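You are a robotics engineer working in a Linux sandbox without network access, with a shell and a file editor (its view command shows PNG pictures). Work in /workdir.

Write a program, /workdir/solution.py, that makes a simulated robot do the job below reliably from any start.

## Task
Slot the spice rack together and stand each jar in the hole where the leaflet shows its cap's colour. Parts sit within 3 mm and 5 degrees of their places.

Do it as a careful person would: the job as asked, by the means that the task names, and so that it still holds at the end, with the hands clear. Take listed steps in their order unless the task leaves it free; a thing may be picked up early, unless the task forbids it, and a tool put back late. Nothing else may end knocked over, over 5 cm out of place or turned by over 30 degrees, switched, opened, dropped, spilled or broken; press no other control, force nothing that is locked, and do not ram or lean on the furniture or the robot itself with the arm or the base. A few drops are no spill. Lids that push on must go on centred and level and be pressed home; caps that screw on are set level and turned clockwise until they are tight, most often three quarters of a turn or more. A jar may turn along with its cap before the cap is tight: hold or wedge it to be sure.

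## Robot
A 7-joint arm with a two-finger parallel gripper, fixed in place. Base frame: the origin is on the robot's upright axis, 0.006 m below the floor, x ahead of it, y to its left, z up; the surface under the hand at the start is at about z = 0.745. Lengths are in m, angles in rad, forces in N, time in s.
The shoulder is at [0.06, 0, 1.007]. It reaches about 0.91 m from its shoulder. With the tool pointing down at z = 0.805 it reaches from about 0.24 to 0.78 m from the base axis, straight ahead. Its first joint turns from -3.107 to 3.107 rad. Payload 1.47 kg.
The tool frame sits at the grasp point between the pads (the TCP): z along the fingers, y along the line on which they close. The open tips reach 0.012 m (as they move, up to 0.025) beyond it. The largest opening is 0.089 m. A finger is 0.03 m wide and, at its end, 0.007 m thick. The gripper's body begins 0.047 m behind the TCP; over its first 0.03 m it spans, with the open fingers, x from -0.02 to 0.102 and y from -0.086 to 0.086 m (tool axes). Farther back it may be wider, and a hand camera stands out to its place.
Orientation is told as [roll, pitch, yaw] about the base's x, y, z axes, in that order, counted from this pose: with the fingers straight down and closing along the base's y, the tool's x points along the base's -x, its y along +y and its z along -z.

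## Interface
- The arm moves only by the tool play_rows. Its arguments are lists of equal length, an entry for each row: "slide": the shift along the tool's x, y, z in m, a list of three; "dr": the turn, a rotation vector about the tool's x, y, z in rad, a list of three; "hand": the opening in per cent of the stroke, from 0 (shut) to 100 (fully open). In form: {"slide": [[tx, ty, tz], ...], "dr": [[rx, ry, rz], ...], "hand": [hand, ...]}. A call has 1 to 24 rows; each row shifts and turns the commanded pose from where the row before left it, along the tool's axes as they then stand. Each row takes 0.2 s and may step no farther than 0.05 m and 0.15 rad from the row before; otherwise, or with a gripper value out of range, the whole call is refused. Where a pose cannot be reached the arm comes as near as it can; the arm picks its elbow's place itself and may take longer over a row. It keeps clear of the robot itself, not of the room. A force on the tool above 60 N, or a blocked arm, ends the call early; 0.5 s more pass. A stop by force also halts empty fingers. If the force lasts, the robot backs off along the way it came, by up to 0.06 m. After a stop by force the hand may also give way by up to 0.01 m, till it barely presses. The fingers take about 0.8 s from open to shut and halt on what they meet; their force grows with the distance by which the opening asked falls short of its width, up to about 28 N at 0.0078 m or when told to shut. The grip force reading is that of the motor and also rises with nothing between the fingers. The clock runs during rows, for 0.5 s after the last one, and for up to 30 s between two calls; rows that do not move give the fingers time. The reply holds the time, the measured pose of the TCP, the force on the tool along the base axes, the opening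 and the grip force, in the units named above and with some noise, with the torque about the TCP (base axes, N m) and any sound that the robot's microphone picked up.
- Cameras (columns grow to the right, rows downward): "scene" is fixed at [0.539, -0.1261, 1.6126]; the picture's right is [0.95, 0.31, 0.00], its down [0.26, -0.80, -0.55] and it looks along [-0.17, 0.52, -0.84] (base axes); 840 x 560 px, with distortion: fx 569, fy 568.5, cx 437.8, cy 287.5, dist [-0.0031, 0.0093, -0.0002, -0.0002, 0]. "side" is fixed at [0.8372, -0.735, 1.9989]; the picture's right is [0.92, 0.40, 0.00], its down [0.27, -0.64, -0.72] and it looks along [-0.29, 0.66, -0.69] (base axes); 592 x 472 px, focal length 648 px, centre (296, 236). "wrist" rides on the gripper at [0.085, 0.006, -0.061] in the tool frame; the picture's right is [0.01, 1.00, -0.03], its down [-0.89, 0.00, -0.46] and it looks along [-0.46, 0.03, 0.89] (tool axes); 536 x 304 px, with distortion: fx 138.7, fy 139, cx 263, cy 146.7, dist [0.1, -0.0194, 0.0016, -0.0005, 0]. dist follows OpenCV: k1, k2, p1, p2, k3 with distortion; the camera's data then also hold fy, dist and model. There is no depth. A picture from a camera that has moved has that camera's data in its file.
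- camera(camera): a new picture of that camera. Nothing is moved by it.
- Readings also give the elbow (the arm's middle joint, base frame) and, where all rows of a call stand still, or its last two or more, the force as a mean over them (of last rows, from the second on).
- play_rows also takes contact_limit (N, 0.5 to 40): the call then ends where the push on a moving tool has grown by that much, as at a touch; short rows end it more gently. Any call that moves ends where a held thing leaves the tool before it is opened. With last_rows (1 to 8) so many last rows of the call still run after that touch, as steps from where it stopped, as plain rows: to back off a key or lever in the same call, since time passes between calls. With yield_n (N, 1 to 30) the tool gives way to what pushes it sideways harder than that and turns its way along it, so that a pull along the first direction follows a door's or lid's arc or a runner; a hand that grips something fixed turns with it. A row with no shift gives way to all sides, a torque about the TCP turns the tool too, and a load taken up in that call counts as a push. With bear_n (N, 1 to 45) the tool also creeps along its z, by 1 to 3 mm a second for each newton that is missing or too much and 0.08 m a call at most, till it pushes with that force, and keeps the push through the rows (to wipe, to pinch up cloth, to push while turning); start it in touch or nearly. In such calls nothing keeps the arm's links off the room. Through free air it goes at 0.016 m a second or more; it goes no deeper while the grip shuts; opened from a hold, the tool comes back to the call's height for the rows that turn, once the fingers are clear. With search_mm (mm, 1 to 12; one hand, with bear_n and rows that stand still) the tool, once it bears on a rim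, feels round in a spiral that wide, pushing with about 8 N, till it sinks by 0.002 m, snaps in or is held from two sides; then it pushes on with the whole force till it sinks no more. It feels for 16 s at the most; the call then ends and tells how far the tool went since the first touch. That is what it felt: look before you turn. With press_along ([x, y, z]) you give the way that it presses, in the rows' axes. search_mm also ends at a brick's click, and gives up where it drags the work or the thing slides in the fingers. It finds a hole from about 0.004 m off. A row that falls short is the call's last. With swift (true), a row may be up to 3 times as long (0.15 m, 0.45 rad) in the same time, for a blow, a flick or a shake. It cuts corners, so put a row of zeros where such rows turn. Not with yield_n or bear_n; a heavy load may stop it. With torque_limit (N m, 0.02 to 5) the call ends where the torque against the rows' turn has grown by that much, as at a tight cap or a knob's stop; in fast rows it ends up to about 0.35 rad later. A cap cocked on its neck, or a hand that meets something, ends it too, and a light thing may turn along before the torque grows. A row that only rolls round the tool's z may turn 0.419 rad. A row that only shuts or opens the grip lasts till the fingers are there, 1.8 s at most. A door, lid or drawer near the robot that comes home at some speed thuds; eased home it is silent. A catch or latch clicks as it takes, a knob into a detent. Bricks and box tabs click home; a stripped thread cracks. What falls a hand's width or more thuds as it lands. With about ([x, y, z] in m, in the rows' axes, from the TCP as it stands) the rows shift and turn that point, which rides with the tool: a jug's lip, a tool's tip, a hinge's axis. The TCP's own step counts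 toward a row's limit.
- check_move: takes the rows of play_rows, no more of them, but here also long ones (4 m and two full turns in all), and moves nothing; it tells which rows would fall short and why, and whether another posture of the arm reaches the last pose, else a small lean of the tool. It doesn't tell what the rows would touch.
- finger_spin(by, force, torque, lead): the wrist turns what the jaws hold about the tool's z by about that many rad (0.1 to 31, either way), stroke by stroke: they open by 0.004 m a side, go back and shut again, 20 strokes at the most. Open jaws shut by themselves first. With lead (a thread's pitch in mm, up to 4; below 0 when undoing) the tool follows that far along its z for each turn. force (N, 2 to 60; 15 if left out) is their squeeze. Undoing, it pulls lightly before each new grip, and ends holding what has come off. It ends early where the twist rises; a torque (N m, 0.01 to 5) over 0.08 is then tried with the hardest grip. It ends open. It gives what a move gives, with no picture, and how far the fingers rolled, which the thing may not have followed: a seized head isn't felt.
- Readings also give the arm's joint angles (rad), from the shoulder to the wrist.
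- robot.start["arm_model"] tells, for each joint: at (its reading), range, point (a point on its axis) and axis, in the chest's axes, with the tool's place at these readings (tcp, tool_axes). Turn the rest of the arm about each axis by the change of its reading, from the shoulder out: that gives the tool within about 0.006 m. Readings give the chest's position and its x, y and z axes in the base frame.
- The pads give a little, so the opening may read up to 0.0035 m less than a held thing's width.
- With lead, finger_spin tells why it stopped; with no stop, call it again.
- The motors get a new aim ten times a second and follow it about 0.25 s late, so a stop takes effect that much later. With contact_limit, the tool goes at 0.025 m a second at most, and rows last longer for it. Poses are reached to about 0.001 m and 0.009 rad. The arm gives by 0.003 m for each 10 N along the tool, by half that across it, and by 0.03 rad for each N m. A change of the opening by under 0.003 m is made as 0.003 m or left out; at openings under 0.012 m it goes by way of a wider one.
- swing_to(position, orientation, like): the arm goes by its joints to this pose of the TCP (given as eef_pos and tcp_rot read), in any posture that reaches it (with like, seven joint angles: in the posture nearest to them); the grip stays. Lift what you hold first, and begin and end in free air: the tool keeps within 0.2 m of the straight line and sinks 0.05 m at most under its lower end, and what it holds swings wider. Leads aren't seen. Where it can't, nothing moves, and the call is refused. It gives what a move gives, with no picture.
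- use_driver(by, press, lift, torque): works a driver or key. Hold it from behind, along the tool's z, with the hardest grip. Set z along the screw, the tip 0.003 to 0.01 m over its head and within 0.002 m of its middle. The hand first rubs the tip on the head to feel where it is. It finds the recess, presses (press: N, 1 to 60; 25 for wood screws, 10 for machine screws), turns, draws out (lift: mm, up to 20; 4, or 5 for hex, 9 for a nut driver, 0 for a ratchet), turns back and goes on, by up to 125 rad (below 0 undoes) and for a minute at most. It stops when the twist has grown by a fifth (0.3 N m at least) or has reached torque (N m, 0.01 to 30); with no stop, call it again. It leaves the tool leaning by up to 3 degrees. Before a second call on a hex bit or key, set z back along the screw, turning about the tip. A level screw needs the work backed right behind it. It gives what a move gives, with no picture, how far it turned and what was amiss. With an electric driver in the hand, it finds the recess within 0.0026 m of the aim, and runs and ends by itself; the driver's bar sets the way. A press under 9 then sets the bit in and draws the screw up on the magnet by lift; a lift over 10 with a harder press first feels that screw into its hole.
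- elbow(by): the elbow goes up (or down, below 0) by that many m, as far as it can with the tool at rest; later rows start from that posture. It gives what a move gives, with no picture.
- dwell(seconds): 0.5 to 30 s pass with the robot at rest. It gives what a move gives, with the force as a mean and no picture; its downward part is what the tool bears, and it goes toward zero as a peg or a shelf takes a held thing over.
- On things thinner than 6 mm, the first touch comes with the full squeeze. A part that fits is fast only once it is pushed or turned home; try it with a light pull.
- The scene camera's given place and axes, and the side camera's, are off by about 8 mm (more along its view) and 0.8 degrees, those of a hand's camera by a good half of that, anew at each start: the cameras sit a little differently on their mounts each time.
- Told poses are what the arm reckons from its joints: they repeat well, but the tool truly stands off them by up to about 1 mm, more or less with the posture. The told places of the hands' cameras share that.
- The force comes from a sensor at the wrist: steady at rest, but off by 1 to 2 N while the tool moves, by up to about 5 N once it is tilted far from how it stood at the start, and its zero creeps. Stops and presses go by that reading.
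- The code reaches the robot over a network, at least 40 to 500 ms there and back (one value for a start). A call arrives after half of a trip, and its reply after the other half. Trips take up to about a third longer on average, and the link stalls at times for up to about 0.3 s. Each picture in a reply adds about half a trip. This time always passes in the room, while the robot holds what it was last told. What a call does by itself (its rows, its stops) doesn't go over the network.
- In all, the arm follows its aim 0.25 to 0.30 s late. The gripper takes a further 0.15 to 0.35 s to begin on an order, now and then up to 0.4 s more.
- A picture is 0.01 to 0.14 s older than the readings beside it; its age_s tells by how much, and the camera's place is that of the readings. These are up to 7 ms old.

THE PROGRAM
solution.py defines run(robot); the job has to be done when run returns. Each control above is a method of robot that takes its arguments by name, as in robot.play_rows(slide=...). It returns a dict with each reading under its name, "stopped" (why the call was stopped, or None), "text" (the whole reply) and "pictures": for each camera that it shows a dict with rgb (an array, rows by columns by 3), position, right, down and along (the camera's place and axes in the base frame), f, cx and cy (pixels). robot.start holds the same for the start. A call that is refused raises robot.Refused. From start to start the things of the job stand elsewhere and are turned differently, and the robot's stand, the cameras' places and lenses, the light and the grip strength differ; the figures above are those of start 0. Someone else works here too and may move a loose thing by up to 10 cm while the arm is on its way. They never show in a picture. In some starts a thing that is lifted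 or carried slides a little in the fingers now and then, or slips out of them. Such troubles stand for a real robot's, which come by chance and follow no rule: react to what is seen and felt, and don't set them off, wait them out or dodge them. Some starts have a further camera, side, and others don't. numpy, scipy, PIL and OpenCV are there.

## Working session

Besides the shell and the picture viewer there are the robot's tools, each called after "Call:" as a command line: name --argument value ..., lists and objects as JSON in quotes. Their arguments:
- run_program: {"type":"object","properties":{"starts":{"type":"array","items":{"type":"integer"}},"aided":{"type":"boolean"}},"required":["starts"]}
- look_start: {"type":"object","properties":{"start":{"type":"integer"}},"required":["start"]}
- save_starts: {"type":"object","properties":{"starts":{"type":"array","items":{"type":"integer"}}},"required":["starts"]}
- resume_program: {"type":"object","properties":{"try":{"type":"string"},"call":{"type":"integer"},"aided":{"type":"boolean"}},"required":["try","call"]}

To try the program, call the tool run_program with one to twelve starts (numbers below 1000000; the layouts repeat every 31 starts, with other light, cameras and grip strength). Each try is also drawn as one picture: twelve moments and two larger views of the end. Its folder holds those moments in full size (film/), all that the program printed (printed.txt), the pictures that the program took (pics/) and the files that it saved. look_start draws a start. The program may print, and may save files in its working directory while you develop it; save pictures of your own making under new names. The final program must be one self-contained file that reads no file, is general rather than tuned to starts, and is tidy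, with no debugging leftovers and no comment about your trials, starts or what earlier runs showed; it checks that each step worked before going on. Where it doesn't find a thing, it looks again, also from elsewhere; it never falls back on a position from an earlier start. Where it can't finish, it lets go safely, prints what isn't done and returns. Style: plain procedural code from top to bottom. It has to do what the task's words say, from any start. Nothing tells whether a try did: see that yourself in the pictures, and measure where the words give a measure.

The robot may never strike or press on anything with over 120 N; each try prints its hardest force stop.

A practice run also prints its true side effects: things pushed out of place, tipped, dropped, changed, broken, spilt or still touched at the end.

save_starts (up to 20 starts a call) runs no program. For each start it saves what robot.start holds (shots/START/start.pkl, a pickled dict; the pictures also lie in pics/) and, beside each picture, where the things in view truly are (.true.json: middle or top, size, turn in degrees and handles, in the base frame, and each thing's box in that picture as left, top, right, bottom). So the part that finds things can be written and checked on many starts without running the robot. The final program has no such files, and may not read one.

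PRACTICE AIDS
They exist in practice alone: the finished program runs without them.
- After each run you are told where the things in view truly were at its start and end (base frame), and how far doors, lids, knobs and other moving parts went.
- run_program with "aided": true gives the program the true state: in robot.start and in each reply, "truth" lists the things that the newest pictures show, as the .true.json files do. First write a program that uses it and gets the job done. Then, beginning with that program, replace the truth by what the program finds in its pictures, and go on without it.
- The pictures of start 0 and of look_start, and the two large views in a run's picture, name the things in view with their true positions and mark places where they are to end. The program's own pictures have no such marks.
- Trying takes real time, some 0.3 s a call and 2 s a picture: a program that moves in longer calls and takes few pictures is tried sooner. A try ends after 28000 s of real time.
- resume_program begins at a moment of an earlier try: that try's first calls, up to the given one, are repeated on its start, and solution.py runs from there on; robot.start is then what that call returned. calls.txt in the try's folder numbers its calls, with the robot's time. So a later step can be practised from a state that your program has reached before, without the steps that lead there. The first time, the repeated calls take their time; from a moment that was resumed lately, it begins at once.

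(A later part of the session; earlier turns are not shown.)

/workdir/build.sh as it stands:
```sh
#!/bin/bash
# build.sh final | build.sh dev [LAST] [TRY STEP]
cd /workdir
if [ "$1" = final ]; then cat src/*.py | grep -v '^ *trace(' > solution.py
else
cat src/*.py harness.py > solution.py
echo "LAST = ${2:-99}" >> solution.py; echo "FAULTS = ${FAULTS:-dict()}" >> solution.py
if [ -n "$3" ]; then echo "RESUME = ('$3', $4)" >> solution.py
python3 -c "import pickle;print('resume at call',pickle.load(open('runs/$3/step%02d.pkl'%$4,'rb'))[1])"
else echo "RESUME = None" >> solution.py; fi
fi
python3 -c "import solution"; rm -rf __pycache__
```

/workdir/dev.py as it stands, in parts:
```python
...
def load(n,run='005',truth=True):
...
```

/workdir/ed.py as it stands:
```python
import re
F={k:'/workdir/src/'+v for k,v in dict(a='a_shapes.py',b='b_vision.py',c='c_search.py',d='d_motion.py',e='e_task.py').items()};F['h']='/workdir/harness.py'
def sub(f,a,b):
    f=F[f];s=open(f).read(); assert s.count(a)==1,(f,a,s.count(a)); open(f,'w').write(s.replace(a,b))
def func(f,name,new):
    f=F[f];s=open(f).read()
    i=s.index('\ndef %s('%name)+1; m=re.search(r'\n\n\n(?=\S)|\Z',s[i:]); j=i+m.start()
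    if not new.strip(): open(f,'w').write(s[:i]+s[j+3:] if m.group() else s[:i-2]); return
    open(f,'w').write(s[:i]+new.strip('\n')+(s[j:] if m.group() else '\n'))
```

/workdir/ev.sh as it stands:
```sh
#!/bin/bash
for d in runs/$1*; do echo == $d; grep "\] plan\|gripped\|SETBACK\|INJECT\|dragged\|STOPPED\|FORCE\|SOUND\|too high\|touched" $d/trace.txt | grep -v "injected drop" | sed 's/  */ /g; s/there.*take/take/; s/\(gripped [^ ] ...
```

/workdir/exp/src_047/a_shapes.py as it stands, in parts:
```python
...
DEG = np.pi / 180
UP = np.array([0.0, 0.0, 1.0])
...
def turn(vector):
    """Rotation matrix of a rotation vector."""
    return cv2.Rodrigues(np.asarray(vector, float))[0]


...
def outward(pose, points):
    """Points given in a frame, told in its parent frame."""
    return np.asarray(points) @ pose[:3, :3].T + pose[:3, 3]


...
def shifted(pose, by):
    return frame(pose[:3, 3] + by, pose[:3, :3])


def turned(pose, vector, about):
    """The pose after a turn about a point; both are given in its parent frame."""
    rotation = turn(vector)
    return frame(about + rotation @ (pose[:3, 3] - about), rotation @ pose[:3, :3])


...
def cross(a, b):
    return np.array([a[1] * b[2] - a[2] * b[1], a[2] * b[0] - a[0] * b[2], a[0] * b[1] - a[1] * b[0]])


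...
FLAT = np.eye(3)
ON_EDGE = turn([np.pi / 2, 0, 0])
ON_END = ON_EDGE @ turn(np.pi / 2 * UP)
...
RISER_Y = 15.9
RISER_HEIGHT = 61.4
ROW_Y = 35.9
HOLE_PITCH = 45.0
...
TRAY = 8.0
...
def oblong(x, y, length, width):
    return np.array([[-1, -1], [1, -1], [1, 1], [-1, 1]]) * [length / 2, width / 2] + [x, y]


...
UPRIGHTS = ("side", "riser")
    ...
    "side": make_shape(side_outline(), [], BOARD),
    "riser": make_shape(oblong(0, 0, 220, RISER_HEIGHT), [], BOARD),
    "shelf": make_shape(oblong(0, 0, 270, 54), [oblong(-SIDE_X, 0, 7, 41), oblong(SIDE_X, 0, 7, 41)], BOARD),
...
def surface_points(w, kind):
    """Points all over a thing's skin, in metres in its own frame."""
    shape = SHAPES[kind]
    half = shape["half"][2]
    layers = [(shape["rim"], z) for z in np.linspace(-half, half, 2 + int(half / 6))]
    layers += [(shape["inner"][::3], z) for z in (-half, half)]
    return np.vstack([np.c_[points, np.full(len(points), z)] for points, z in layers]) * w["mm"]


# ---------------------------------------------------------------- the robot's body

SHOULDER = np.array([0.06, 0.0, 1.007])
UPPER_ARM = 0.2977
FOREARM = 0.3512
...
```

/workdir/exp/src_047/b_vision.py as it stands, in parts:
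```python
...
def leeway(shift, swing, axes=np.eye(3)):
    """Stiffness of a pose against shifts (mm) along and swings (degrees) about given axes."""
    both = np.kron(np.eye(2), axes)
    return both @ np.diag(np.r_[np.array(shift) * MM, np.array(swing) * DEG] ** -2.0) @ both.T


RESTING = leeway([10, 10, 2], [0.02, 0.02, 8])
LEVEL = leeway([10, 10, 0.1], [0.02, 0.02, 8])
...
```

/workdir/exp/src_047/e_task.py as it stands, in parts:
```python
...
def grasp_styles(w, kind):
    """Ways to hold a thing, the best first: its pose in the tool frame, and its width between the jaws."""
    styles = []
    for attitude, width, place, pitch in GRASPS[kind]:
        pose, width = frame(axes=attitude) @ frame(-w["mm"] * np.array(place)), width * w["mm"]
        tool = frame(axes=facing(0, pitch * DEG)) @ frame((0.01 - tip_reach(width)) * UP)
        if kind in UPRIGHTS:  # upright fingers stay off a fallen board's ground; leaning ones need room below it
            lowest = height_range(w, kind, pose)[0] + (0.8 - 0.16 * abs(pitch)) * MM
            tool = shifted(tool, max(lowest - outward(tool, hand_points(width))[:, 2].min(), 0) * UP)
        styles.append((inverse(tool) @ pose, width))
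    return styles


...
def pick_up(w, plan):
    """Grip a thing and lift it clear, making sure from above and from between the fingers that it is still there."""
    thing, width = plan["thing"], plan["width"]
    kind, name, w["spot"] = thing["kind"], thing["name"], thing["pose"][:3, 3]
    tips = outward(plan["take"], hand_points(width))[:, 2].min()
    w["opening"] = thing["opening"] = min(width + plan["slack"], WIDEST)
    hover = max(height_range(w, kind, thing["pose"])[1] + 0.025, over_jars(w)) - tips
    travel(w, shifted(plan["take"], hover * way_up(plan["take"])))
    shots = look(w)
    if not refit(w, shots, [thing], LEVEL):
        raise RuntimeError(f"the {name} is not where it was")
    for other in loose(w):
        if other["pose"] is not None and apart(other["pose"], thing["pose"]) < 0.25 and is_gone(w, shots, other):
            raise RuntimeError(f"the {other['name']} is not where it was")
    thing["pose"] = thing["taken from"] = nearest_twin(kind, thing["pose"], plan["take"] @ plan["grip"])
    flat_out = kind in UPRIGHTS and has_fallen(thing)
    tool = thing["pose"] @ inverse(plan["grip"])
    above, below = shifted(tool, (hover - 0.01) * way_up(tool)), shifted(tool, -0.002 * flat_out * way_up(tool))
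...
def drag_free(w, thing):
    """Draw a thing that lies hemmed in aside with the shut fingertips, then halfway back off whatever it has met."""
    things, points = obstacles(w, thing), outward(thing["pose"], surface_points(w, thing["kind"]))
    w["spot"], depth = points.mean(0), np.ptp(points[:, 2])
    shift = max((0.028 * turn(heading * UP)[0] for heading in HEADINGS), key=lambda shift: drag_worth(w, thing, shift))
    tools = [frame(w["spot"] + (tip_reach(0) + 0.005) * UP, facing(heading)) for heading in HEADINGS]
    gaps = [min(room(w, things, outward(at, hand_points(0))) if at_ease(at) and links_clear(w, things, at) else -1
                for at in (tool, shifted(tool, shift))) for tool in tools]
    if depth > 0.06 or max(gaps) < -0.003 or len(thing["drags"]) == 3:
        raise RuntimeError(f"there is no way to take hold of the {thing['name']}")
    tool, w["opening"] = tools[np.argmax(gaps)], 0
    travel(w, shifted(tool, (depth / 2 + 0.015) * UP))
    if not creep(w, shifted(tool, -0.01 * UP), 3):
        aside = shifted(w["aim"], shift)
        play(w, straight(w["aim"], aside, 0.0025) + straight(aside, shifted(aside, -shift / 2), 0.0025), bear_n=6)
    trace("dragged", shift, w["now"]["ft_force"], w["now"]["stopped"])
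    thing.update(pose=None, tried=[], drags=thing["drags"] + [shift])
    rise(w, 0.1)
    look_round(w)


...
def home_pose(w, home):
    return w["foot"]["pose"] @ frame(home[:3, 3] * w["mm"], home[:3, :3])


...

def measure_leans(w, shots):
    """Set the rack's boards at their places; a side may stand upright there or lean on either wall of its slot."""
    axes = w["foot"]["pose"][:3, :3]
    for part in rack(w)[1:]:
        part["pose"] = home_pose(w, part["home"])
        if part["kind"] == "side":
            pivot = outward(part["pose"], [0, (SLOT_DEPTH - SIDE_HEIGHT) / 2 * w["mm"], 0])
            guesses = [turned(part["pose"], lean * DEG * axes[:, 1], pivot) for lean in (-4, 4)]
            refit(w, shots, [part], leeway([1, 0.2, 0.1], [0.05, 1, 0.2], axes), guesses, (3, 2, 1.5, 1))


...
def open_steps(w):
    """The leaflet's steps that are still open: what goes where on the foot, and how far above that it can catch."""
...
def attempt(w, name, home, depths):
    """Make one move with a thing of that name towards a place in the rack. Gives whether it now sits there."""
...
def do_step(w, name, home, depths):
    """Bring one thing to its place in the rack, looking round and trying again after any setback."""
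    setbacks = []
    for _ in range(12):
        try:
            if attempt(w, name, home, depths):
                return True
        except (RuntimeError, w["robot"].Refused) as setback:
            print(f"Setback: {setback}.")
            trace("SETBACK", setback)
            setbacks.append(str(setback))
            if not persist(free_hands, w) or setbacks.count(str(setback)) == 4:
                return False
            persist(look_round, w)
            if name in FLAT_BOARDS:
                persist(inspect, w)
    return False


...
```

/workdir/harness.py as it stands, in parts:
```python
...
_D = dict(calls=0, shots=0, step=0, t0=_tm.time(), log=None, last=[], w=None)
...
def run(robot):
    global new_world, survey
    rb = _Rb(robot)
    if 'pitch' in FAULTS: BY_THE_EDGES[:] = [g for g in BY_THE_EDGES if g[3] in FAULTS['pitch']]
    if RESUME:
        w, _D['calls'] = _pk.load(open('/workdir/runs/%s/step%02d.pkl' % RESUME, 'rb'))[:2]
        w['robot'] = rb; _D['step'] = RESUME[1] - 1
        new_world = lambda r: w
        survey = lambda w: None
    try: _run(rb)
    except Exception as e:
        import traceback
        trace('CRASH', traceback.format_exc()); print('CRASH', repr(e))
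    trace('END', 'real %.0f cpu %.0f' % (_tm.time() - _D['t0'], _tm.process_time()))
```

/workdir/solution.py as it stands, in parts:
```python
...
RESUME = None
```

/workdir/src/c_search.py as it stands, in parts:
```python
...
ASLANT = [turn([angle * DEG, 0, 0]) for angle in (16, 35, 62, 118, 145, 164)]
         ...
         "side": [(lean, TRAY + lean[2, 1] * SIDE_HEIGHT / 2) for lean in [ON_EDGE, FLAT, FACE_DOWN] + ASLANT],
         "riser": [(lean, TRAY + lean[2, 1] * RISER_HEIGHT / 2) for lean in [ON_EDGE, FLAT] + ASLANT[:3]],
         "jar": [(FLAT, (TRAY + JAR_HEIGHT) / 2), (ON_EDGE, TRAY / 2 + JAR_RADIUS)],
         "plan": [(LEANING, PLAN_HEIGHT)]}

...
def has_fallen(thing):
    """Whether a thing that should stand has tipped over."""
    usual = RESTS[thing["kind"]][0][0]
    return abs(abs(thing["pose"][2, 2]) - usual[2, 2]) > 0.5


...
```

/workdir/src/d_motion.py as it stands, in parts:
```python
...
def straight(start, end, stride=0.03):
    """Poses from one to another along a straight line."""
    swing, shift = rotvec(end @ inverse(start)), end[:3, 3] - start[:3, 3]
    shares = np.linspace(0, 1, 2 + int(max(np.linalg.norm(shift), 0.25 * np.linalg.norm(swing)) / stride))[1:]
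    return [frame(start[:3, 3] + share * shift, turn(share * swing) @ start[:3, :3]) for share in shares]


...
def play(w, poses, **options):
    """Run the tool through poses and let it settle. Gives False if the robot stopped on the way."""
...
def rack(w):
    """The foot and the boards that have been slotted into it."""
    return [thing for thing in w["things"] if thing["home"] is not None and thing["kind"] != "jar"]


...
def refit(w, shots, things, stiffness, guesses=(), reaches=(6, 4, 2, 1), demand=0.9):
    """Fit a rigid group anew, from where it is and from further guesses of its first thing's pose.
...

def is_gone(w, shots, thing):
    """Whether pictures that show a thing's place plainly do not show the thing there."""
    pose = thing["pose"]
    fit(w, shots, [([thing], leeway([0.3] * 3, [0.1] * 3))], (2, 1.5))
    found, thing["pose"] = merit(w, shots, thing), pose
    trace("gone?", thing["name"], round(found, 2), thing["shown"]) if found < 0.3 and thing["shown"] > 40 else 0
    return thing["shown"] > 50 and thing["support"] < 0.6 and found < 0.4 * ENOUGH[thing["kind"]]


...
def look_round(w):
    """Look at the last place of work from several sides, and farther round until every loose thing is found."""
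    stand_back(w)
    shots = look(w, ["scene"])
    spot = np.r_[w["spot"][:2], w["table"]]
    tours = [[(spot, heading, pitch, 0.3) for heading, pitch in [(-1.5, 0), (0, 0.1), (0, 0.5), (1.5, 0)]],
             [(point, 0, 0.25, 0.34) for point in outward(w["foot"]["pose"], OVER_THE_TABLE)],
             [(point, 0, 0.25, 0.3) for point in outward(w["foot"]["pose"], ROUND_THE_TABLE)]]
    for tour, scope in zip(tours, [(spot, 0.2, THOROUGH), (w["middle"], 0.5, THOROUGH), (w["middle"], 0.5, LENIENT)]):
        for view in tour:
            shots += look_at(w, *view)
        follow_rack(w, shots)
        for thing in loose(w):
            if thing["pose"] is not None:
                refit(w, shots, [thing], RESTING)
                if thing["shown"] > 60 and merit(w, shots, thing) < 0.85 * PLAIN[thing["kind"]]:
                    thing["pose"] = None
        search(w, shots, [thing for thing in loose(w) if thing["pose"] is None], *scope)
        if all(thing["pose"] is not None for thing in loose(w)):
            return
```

View /workdir/v/a.png

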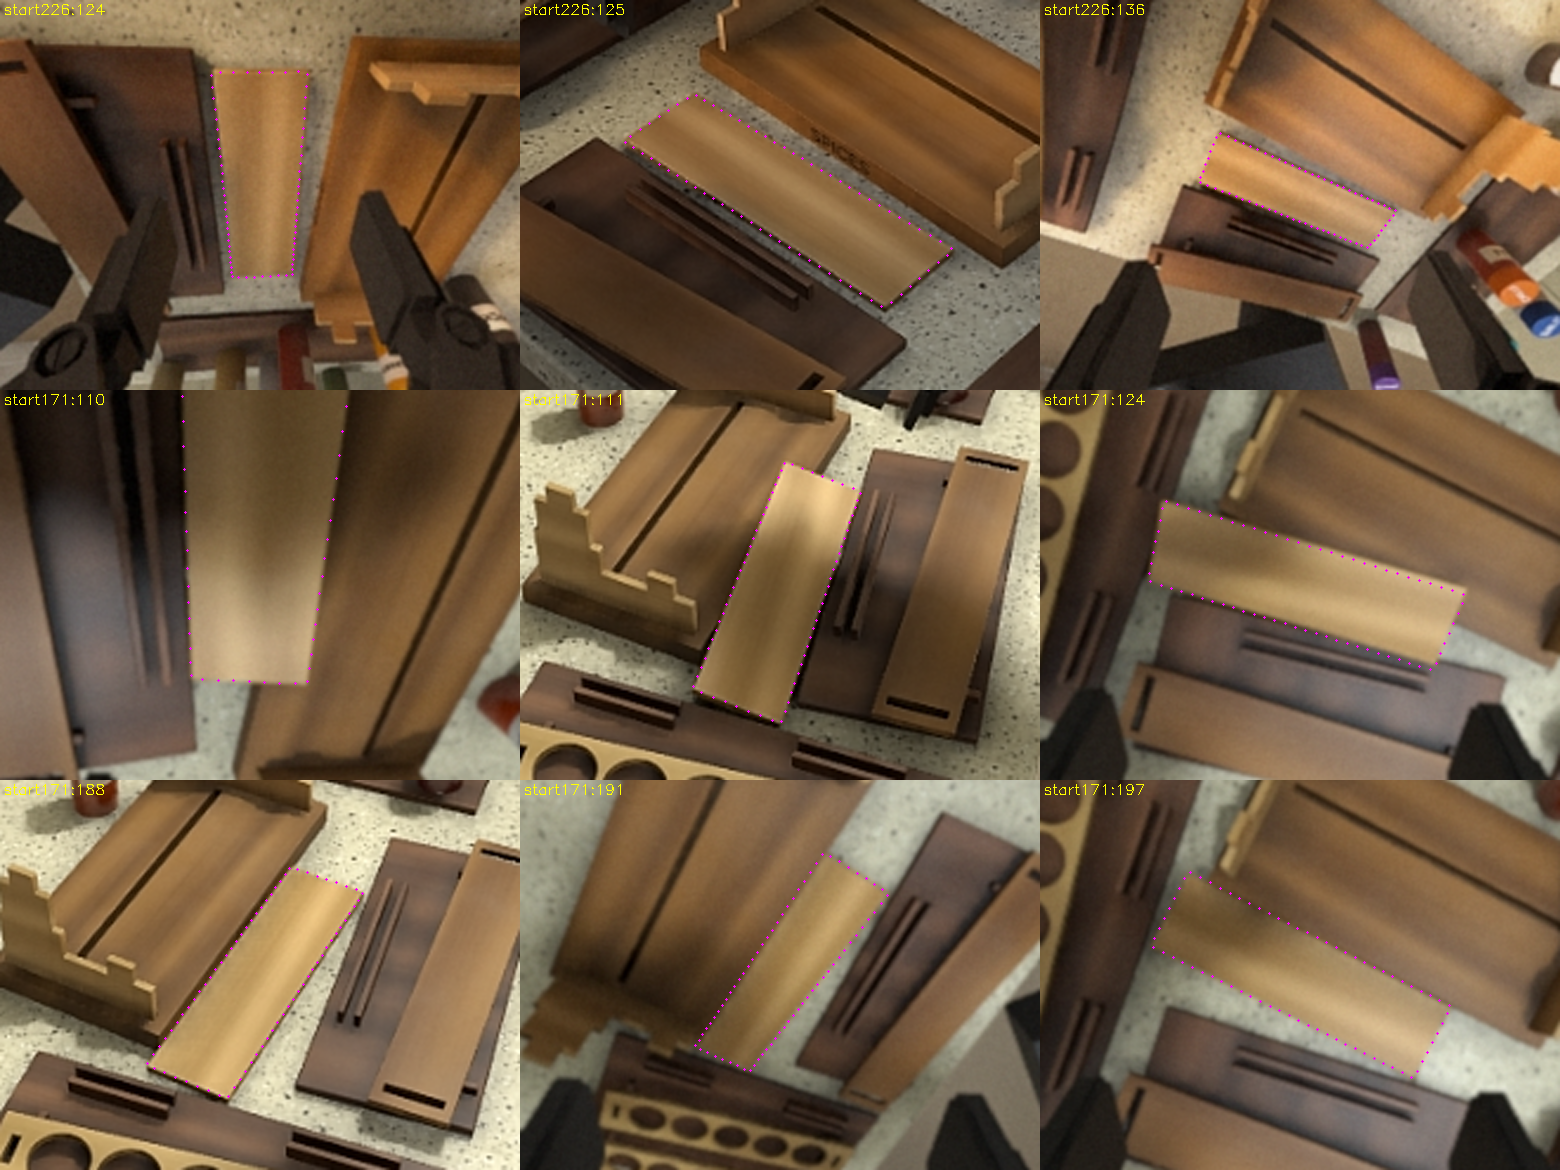

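```bash
cd /workdir && cat > /tmp/e.py <<'E'
import sys;sys.path.insert(0,'/workdir')
from ed import *
# move height_range to the shapes
func('e','height_range','')
sub('a','''    return np.vstack([np.c_[points, np.full(len(points), z)] for points, z in layers]) * w["mm"]
''','''    return np.vstack([np.c_[points, np.full(len(points), z)] for points, z in layers]) * w["mm"]


def height_range(w, kind, pose):
    heights = outward(pose, surface_points(w, kind))[:, 2]
    return heights.min(), heights.max()
''')
sub('d','''def is_gone(w, shots, thing):''','''def leanings(w, thing):
    """The poses to which a board that stands on edge may lean in a slot."""
    pose = thing["pose"]
    if thing["kind"] not in UPRIGHTS or has_fallen(thing):
        return []
    pivot = np.r_[pose[:2, 3], height_range(w, thing["kind"], pose)[0]]
    return [turned(pose, lean * DEG * cross(UP, pose[:3, 2]), pivot) for lean in (-4, 4)]


def is_gone(w, shots, thing):''')
sub('d','refit(w, shots, [thing], RESTING)\n','refit(w, shots, [thing], RESTING, leanings(w, thing))\n')
sub('e','if not refit(w, shots, [thing], LEVEL):','if not refit(w, shots, [thing], LEVEL, leanings(w, thing)):')
func('e','measure_leans','''
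def measure_leans(w, shots):
    """Set the rack's boards at their places; a side may stand upright there or lean on either wall of its slot."""
    stiffness = leeway([1, 0.2, 0.1], [0.05, 1, 0.2], w["foot"]["pose"][:3, :3])
    for part in rack(w)[1:]:
        part["pose"] = home_pose(w, part["home"])
        if part["kind"] == "side":
            refit(w, shots, [part], stiffness, leanings(w, part), (3, 2, 1.5, 1))
''')
sub('c','''         "riser": [(lean, TRAY + lean[2, 1] * RISER_HEIGHT / 2) for lean in [ON_EDGE, FLAT] + ASLANT[:3]],
''','''         "riser": [(lean, TRAY + lean[2, 1] * RISER_HEIGHT / 2) for lean in [ON_EDGE, FLAT] + ASLANT[:3]]
         + [(ON_END, TRAY + RISER_LENGTH / 2)],
''')
sub('a','RISER_HEIGHT = 61.4\n','RISER_LENGTH = 220.0\nRISER_HEIGHT = 61.4\n')
sub('a','oblong(0, 0, 220, RISER_HEIGHT)','oblong(0, 0, RISER_LENGTH, RISER_HEIGHT)')
sub('e','0.028 * turn(heading * UP)[0]','0.034 * turn(heading * UP)[0]')
sub('e','''        aside = shifted(w["aim"], shift)
        play(w, straight(w["aim"], aside, 0.0025) + straight(aside, shifted(aside, -shift / 2), 0.0025), bear_n=6)
''','''        aside, push = shifted(w["aim"], shift), 6 if thing["kind"] == "jar" else 14
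        play(w, straight(w["aim"], aside, 0.003) + straight(aside, shifted(aside, -shift / 2), 0.003), bear_n=push)
''')
sub('e','len(thing["drags"]) == 3','len(thing["drags"]) == 4')
sub('e','''    for _ in range(12):
        try:
            if attempt(w, name, home, depths):
                return True
''','''    for _ in range(18):
        try:
            if attempt(w, name, home, depths):
                return True
            setbacks = []
''')
sub('h','''    if RESUME:
        w, _D['calls'] = _pk.load(open('/workdir/runs/%s/step%02d.pkl' % RESUME, 'rb'))[:2]
        w['robot'] = rb; _D['step'] = RESUME[1] - 1
''','''    if RESUME:
        if RESUME[1] > 30:
            w = _pk.load(open('/workdir/runs/%s/shot%03d.pkl' % RESUME, 'rb'))[0]; _D['calls'] = RESUME[1]
            _D['step'] = 16 - len(open_steps(w))
        else:
            w, _D['calls'] = _pk.load(open('/workdir/runs/%s/step%02d.pkl' % RESUME, 'rb'))[:2]
            _D['step'] = RESUME[1] - 1
        w['robot'] = rb
''')
s=open('/workdir/build.sh').read().replace('python3 -c "import pickle;','[ $4 -lt 31 ] && python3 -c "import pickle;');open('/workdir/build.sh','w').write(s)
E
python3 /tmp/e.py && ./build.sh dev 3 048_start171 98
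```

```text
(no output)
```

Call:
resume_program --try "048_start171" --call 98 --aided true

```text
start 171: the program ran to its end; ended at 819 s after 173 calls; force stops 0; side effects: none; picture: runs/049_start171/film.png
truly, at the start (base frame, m): spice rack foot middle [0.439, 0.383, 0.756], turned -59.0 degrees; stepped side middle [0.193, 0.432, 0.806], turned 126.0 degrees; jar holder middle [0.168, 0.589, 0.765], turned -141.0 degrees; stepped side middle [0.288, 0.52, 0.806], turned 126.0 degrees; jar holder middle [0.215, 0.519, 0.765], turned 41.0 degrees; riser board middle [0.322, 0.322, 0.784], turned 132.0 degrees; step shelf middle [0.272, 0.283, 0.765], turned -52.0 degrees; garlic jar middle [0.594, 0.229, 0.796], turned -116.0 degrees; chilli jar middle [0.471, 0.007, 0.788], turned -97.0 degrees; cumin jar middle [0.532, 0.118, 0.796], turned 166.0 degrees; pepper jar middle [0.674, 0.221, 0.796], turned -78.0 degrees; ginger jar middle [0.555, 0.162, 0.796], turned 5.0 degrees; paprika jar middle [0.573, 0.388, 0.788], turned -61.0 degrees; basil jar middle [0.415, 0.049, 0.788], turned 128.0 degrees; turmeric jar middle [0.649, 0.277, 0.796], turned -133.0 degrees; sumac jar middle [0.438, 0.155, 0.796], turned -140.0 degrees
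truly, at the end (base frame, m): spice rack foot middle [0.456, 0.391, 0.756], turned -60.0 degrees; stepped side middle [0.514, 0.29, 0.804], turned -60.0 degrees; jar holder middle [0.158, 0.597, 0.765], turned -142.0 degrees; stepped side middle [0.398, 0.492, 0.804], turned -60.0 degrees; jar holder middle [0.204, 0.527, 0.765], turned 40.0 degrees; riser board middle [0.469, 0.399, 0.782], turned 120.0 degrees; step shelf middle [0.275, 0.286, 0.765], turned -50.0 degrees; garlic jar middle [0.594, 0.229, 0.796], turned -116.0 degrees; chilli jar middle [0.471, 0.007, 0.788], turned -97.0 degrees; cumin jar middle [0.532, 0.118, 0.796], turned 166.0 degrees; pepper jar middle [0.674, 0.221, 0.796], turned -78.0 degrees; ginger jar middle [0.555, 0.162, 0.796], turned 5.0 degrees; paprika jar middle [0.573, 0.388, 0.788], turned -61.0 degrees; basil jar middle [0.415, 0.049, 0.788], turned 128.0 degrees; turmeric jar middle [0.649, 0.277, 0.796], turned -133.0 degrees; sumac jar middle [0.438, 0.155, 0.796], turned -140.0 degrees
Setback: the riser is not to be seen.
Setback: the fingers met something on their way to the riser.
Setback: the fingers met something on their way to the riser.
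Setback: the fingers did not close on the riser.
Setback: the fingers did not close on the riser.
CRASH SystemError('last step')
```

```bash
cd /workdir && ls runs | tail -3 && cat runs/049_start171/trace.txt | grep -v "match \|refit .* jar\|refit holder\|refit foot\|elbow" | sed 's/  */ /g' | cut -c1-170 | head -70; grep -n "def leanings" src/*.py
```

```text
048_start195
048_start226
049_start171
[98] STEP 3 riser real 217 cpu 1 sim 245 [0.428, -0.552, 0.382, 2.182, 0.194, 1.482, -0.208]
[98] SETBACK the riser is not to be seen
[111] refit shelf 2.05 [1156] [ 0.3 -0.3 -0.1] [ 0. -0. -0.1]
[111] plan riser STOP rank 12 gap 4.6 there 11.3 slack 0.008 take [ 0.77 0.45 0.78 1.5 -0.26 0.04] leave [ 1.58 0.59 0.79 -1.95 0. -0. ]
[114] refit riser 1.72 [232] [ 0.1 -0.1 0. ] [0. 0. 0.]
[115] touched [-2.2 -2.2 11.3]
[115] SETBACK the fingers met something on their way to the riser
[129] refit riser 1.86 [848] [ 1. -2.6 -0. ] [-0. -0.3 1. ]
[129] refit shelf 2.03 [1162] [ 1.3 3.9 -0.1] [ 0. -0. 1.6]
[129] plan riser STOP rank 13 gap 5.2 there 11.7 slack 0.008 take [ 0.77 0.46 0.78 -1.62 0.26 -0.04] leave [ 1.58 0.59 0.79 1.19 -0. 0. ]
[133] refit riser 1.87 [308] [-0.1 0. 0. ] [ 0. 0. -0.]
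[134] touched [-1.1 -2.5 11. ]
[134] SETBACK the fingers met something on their way to the riser
[145] refit riser 1.89 [897] [-0.8 2.3 -0.1] [0. 0.3 1.1]
[145] refit shelf 1.98 [1164] [ 0.9 3.7 -0. ] [ 0. -0. 1.3]
[145] plan riser STOP rank 14 gap 3.8 there 3.0 slack 0.008 take [ 0.87 0.46 0.78 1.43 -0.26 0.04] leave [ 0.95 0.36 0.79 1.34 -0. -0. ]
[148] dragged [-0.034 -0. 0. ] [-2.3, -1.3, 7.4] None
[159] refit shelf 1.96 [1263] [-2. -4.3 0.2] [ 0. -0. 0.3]
[159] plan riser STOP rank 14 gap 0.3 there 3.0 slack 0.008 take [ 1.04 0.49 0.77 -1.94 -0.1 -0.01] leave [ 0.96 0.36 0.79 1.33 -0. -0. ]
[163] refit riser 1.96 [250] [-0.3 0. 0. ] [-0. 0. -0.1]
[164] touched [-0.2 -0.1 5.9]
[166] gripped 0.05 0.0585 [-0.1, -0.2, 0.1] [0.03, 0.0, 0.01]
[167] SETBACK the fingers did not close on the riser
[179] refit riser 2.06 [705] [ 0.2 -0.2 -0.2] [-0. -0. 0.1]
[179] refit shelf 2.01 [1200] [-0.2 -0.3 -0.2] [ 0. -0. 0.]
[179] plan riser STOP rank 15 gap 1.7 there 3.1 slack 0.008 take [1.04 0.49 0.77 1.2 0.1 0.01] leave [ 1.15 0.38 0.79 1.14 -0. -0. ]
[182] refit riser 2.01 [287] [0.3 0.3 0. ] [-0. 0. -0.1]
[183] touched [0.1 1.9 5.7]
[185] gripped 0.05 0.0585 [-0.2, -0.1, 0.2] [0.01, -0.01, 0.0]
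[186] SETBACK the fingers did not close on the riser
[197] refit riser 2.08 [706] [ 0.2 0.2 -0. ] [-0. 0. 0.1]
[197] refit shelf 2.0 [1206] [-0. 0.1 -0.1] [ 0. -0. 0.]
[197] plan riser STOP rank 14 gap 1.4 there 3.0 slack 0.008 take [ 1.04 0.49 0.77 -1.94 -0.1 -0.01] leave [ 0.96 0.36 0.79 1.33 -0. -0. ]
[201] refit riser 1.96 [253] [ 0.1 -0.1 0. ] [ 0. -0. -0.1]
[204] gripped 0.0589 0.0585 [-0.2, 0.2, 4.4] [-0.2, 0.01, 0.0]
[209] refit riser 1.68 [207] [-0.8 -0.3 -4.2] [-0.2 4.7 -0. ]
[209] refit riser 1.77 [206] [ 2.3 -0.1 0.1] [-0.1 0.5 0. ]
[213] plan riser STOP rank 16 gap 3.4 there 10.3 slack 0.008 take [ 1.28 0.41 0.78 -2.13 0. -1.02] leave [0.85 0.57 0.95 2.82 0. 0.56]
[217] refit riser 1.77 [140] [-1.6 0.4 -0. ] [-0. -0. 0.1]
[219] gripped 0.0589 0.0585 [-0.1, 0.0, 0.3] [0.03, -0.07, 0.1]
[226] refit riser 2.06 [266] [ 0.1 -0.2 -1.3] [-0.2 0.1 -0.2]
[226] refit riser 2.06 [266] [ 0. -0.1 0. ] [-0.1 0. -0. ]
[229] peck True [[3.1, 0.8, 6.3], [2.4, 0.8, 15.0]] [-0.2, 0.0, -0.2] [0.03, -0.03, 0.01]
[231] peck False [[-1.0, 0.1, 5.6], [-1.4, 0.1, 12.3]] [0.3, 0.0, 0.0] [0.02, 0.05, 0.02]
[233] peck True [[-2.3, 0.1, 5.9], [-2.3, -0.3, 6.8]] [0.2, -0.2, -0.3] [0.07, 0.0, 0.03]
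[234] down [-0. 1. 0.5] [0.2, -0.2, 0.4] [0.07, -0.01, 0.02]
[237] plan riser direct rank 4 gap 6.6 there 11.6 slack 0.02 take [ 0.81 0.58 0.86 -1.86 0. 1.22] leave [ 0.76 0.57 0.81 1.33 0. -0.35]
[242] refit riser 0.77 [203] [ 0. 7.8 -1.5] [ 0.1 -0. 0. ]
[242] refit riser 2.09 [212] [ 0.3 -0. 7.4] [-0.8 4. -0. ]
[247] gripped 0.0057 0.0057 [0.0, 0.0, 0.3] [0.0, 0.01, -0.16]
[251] refit riser 1.4 [167] [7.2 1. 0. ] [-0. -0. 0.3]
[251] refit riser 1.39 [168] [ 0.7 -0. 0. ] [-0. -0. 0.]
[251] refit riser 1.95 [168] [15.9 -0.2 0.1] [-0. -0. -0.]
[251] refit riser 1.96 [168] [16. -0.1 0.1] [-0. -0. 0.]
[255] refit riser 1.87 [152] [ 0.1 -0.3 0. ] [-0. -0. 0.]
[257] peck False [[3.5, -0.1, 10.4], [3.3, -0.7, 19.9]] [-0.1, 0.0, -0.2] [-0.03, 0.0, -0.01]
[259] peck True [[2.6, -0.3, 6.7], [2.4, -0.6, 15.8]] [-0.2, 0.1, -0.2] [-0.03, -0.01, -0.01]
[261] peck True [[-1.1, -1.1, 5.2], [-1.1, -1.2, 6.0]] [0.3, 0.5, -0.2] [-0.05, -0.01, 0.02]
[262] down [-0.3 0.5 0.6] [-0.2, -0.2, 0.3] [0.11, 0.05, -0.03]
[271] refit riser 1.87 [381] [ 0.1 -0.9 0. ] [-0.2 -0.3 0.2]
[271] sits riser [-0.9 0.1 -0.3] [ 0.3 0.1 -0.1]
[271] refit side 2.12 [311] [0.2 0. 0.5] [ 0.1 -0.1 -0. ]
[271] refit side 1.97 [307] [-0. -0. -0.2] [ 0.1 -0.1 -0. ]
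[271] CRASH Traceback (most recent call last):
 File "solution.py", line 2011, in run
 try: _run(rb)
 ~~~~^^^^
 File "solution.py", line 1897, in run
 if not do_step(w, name, home, depths) and (w["held"] is not None or "jar" not in name):
 ~~~~~~~^^^^^^^^^^^^^^^^^^^^^^^
src/d_motion.py:331:def leanings(w, thing):
```

```bash
cd /workdir && ./build.sh dev 3 048_start226 99
```

```text
(no output)
```

Call:
resume_program --try "048_start226" --call 99 --aided true

```text
start 226: the program ran to its end; ended at 602 s after 118 calls; force stops 0; side effects: none; picture: runs/050_start226/film.png
truly, at the start (base frame, m): spice rack foot middle [0.28, 0.551, 0.752], turned -46.0 degrees; stepped side middle [-0.004, 0.564, 0.804], turned 135.0 degrees; jar holder middle [-0.051, 0.717, 0.762], turned 55.0 degrees; stepped side middle [0.084, 0.671, 0.804], turned 136.0 degrees; jar holder middle [0.006, 0.66, 0.762], turned 53.0 degrees; riser board middle [0.17, 0.436, 0.782], turned 140.0 degrees; step shelf middle [0.124, 0.382, 0.762], turned -35.0 degrees; salt jar middle [0.41, 0.296, 0.793], turned 60.0 degrees; chilli jar middle [0.377, 0.356, 0.793], turned 121.0 degrees; cumin jar middle [0.367, 0.684, 0.785], turned 12.0 degrees; pepper jar middle [0.445, 0.538, 0.785], turned -159.0 degrees; ginger jar middle [0.362, 0.269, 0.793], turned 113.0 degrees; paprika jar middle [0.62, 0.498, 0.785], turned -169.0 degrees; sumac jar middle [0.232, 0.23, 0.785], turned -16.0 degrees; basil jar middle [0.523, 0.311, 0.785], turned 92.0 degrees; garlic jar middle [0.324, 0.199, 0.793], turned 3.0 degrees
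truly, at the end (base frame, m): spice rack foot middle [0.277, 0.558, 0.752], turned -45.0 degrees; stepped side middle [0.361, 0.473, 0.802], turned -46.0 degrees; jar holder middle [-0.051, 0.717, 0.762], turned 55.0 degrees; stepped side middle [0.191, 0.645, 0.802], turned -45.0 degrees; jar holder middle [0.006, 0.66, 0.762], turned 53.0 degrees; riser board middle [0.288, 0.569, 0.78], turned -45.0 degrees; step shelf middle [0.112, 0.373, 0.762], turned -37.0 degrees; salt jar middle [0.41, 0.296, 0.793], turned 60.0 degrees; chilli jar middle [0.377, 0.356, 0.793], turned 121.0 degrees; cumin jar middle [0.367, 0.684, 0.785], turned 12.0 degrees; pepper jar middle [0.445, 0.538, 0.785], turned -159.0 degrees; ginger jar middle [0.362, 0.269, 0.793], turned 113.0 degrees; paprika jar middle [0.62, 0.498, 0.785], turned -169.0 degrees; sumac jar middle [0.232, 0.23, 0.785], turned -16.0 degrees; basil jar middle [0.523, 0.311, 0.785], turned 92.0 degrees; garlic jar middle [0.324, 0.199, 0.793], turned 3.0 degrees
Setback: the riser is not to be seen.
CRASH SystemError('last step')
```

```bash
cd /workdir && ./ev.sh 050 150; grep "refit shelf" runs/050*/trace.txt
```

```text
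== runs/050_start226
[99] SETBACK the riser is not to be seen
[111] plan riser None
[114] FORCE [-2.3, -0.7, 13.5]
[114] dragged [-0.029 -0.017 0. ] [-2.3, -0.7, 13.5] None
[125] plan riser STOP r13 gap 2.1 
[131] gripped 0.0601 0.0598 [0.5, -1.4, 4.8]
[140] plan riser STOP r16 gap 10.9 
[145] touched [-0.4 -0. 2.2]
[147] gripped 0.0601 0.0598 [0.8, 0.0, 0.1]
[161] plan riser direct r4 gap 9.8 
[171] gripped 0.006 0.0058 [0.9, 0.1, -0.1]
[111] refit shelf 2.05 [1190] [-0.1  1.3 -0.6] [ 0.  -0.  -0.2]
[125] refit shelf 0.55 [1096] [4.7 2.6 0.5] [ 0.  -0.  -0.4]
```

```bash
cd /workdir && FAULTS="dict(side=0.6,riser=0.7,tilt=5,carry=0.02)" ./build.sh dev 3
```

```text
(no output)
```

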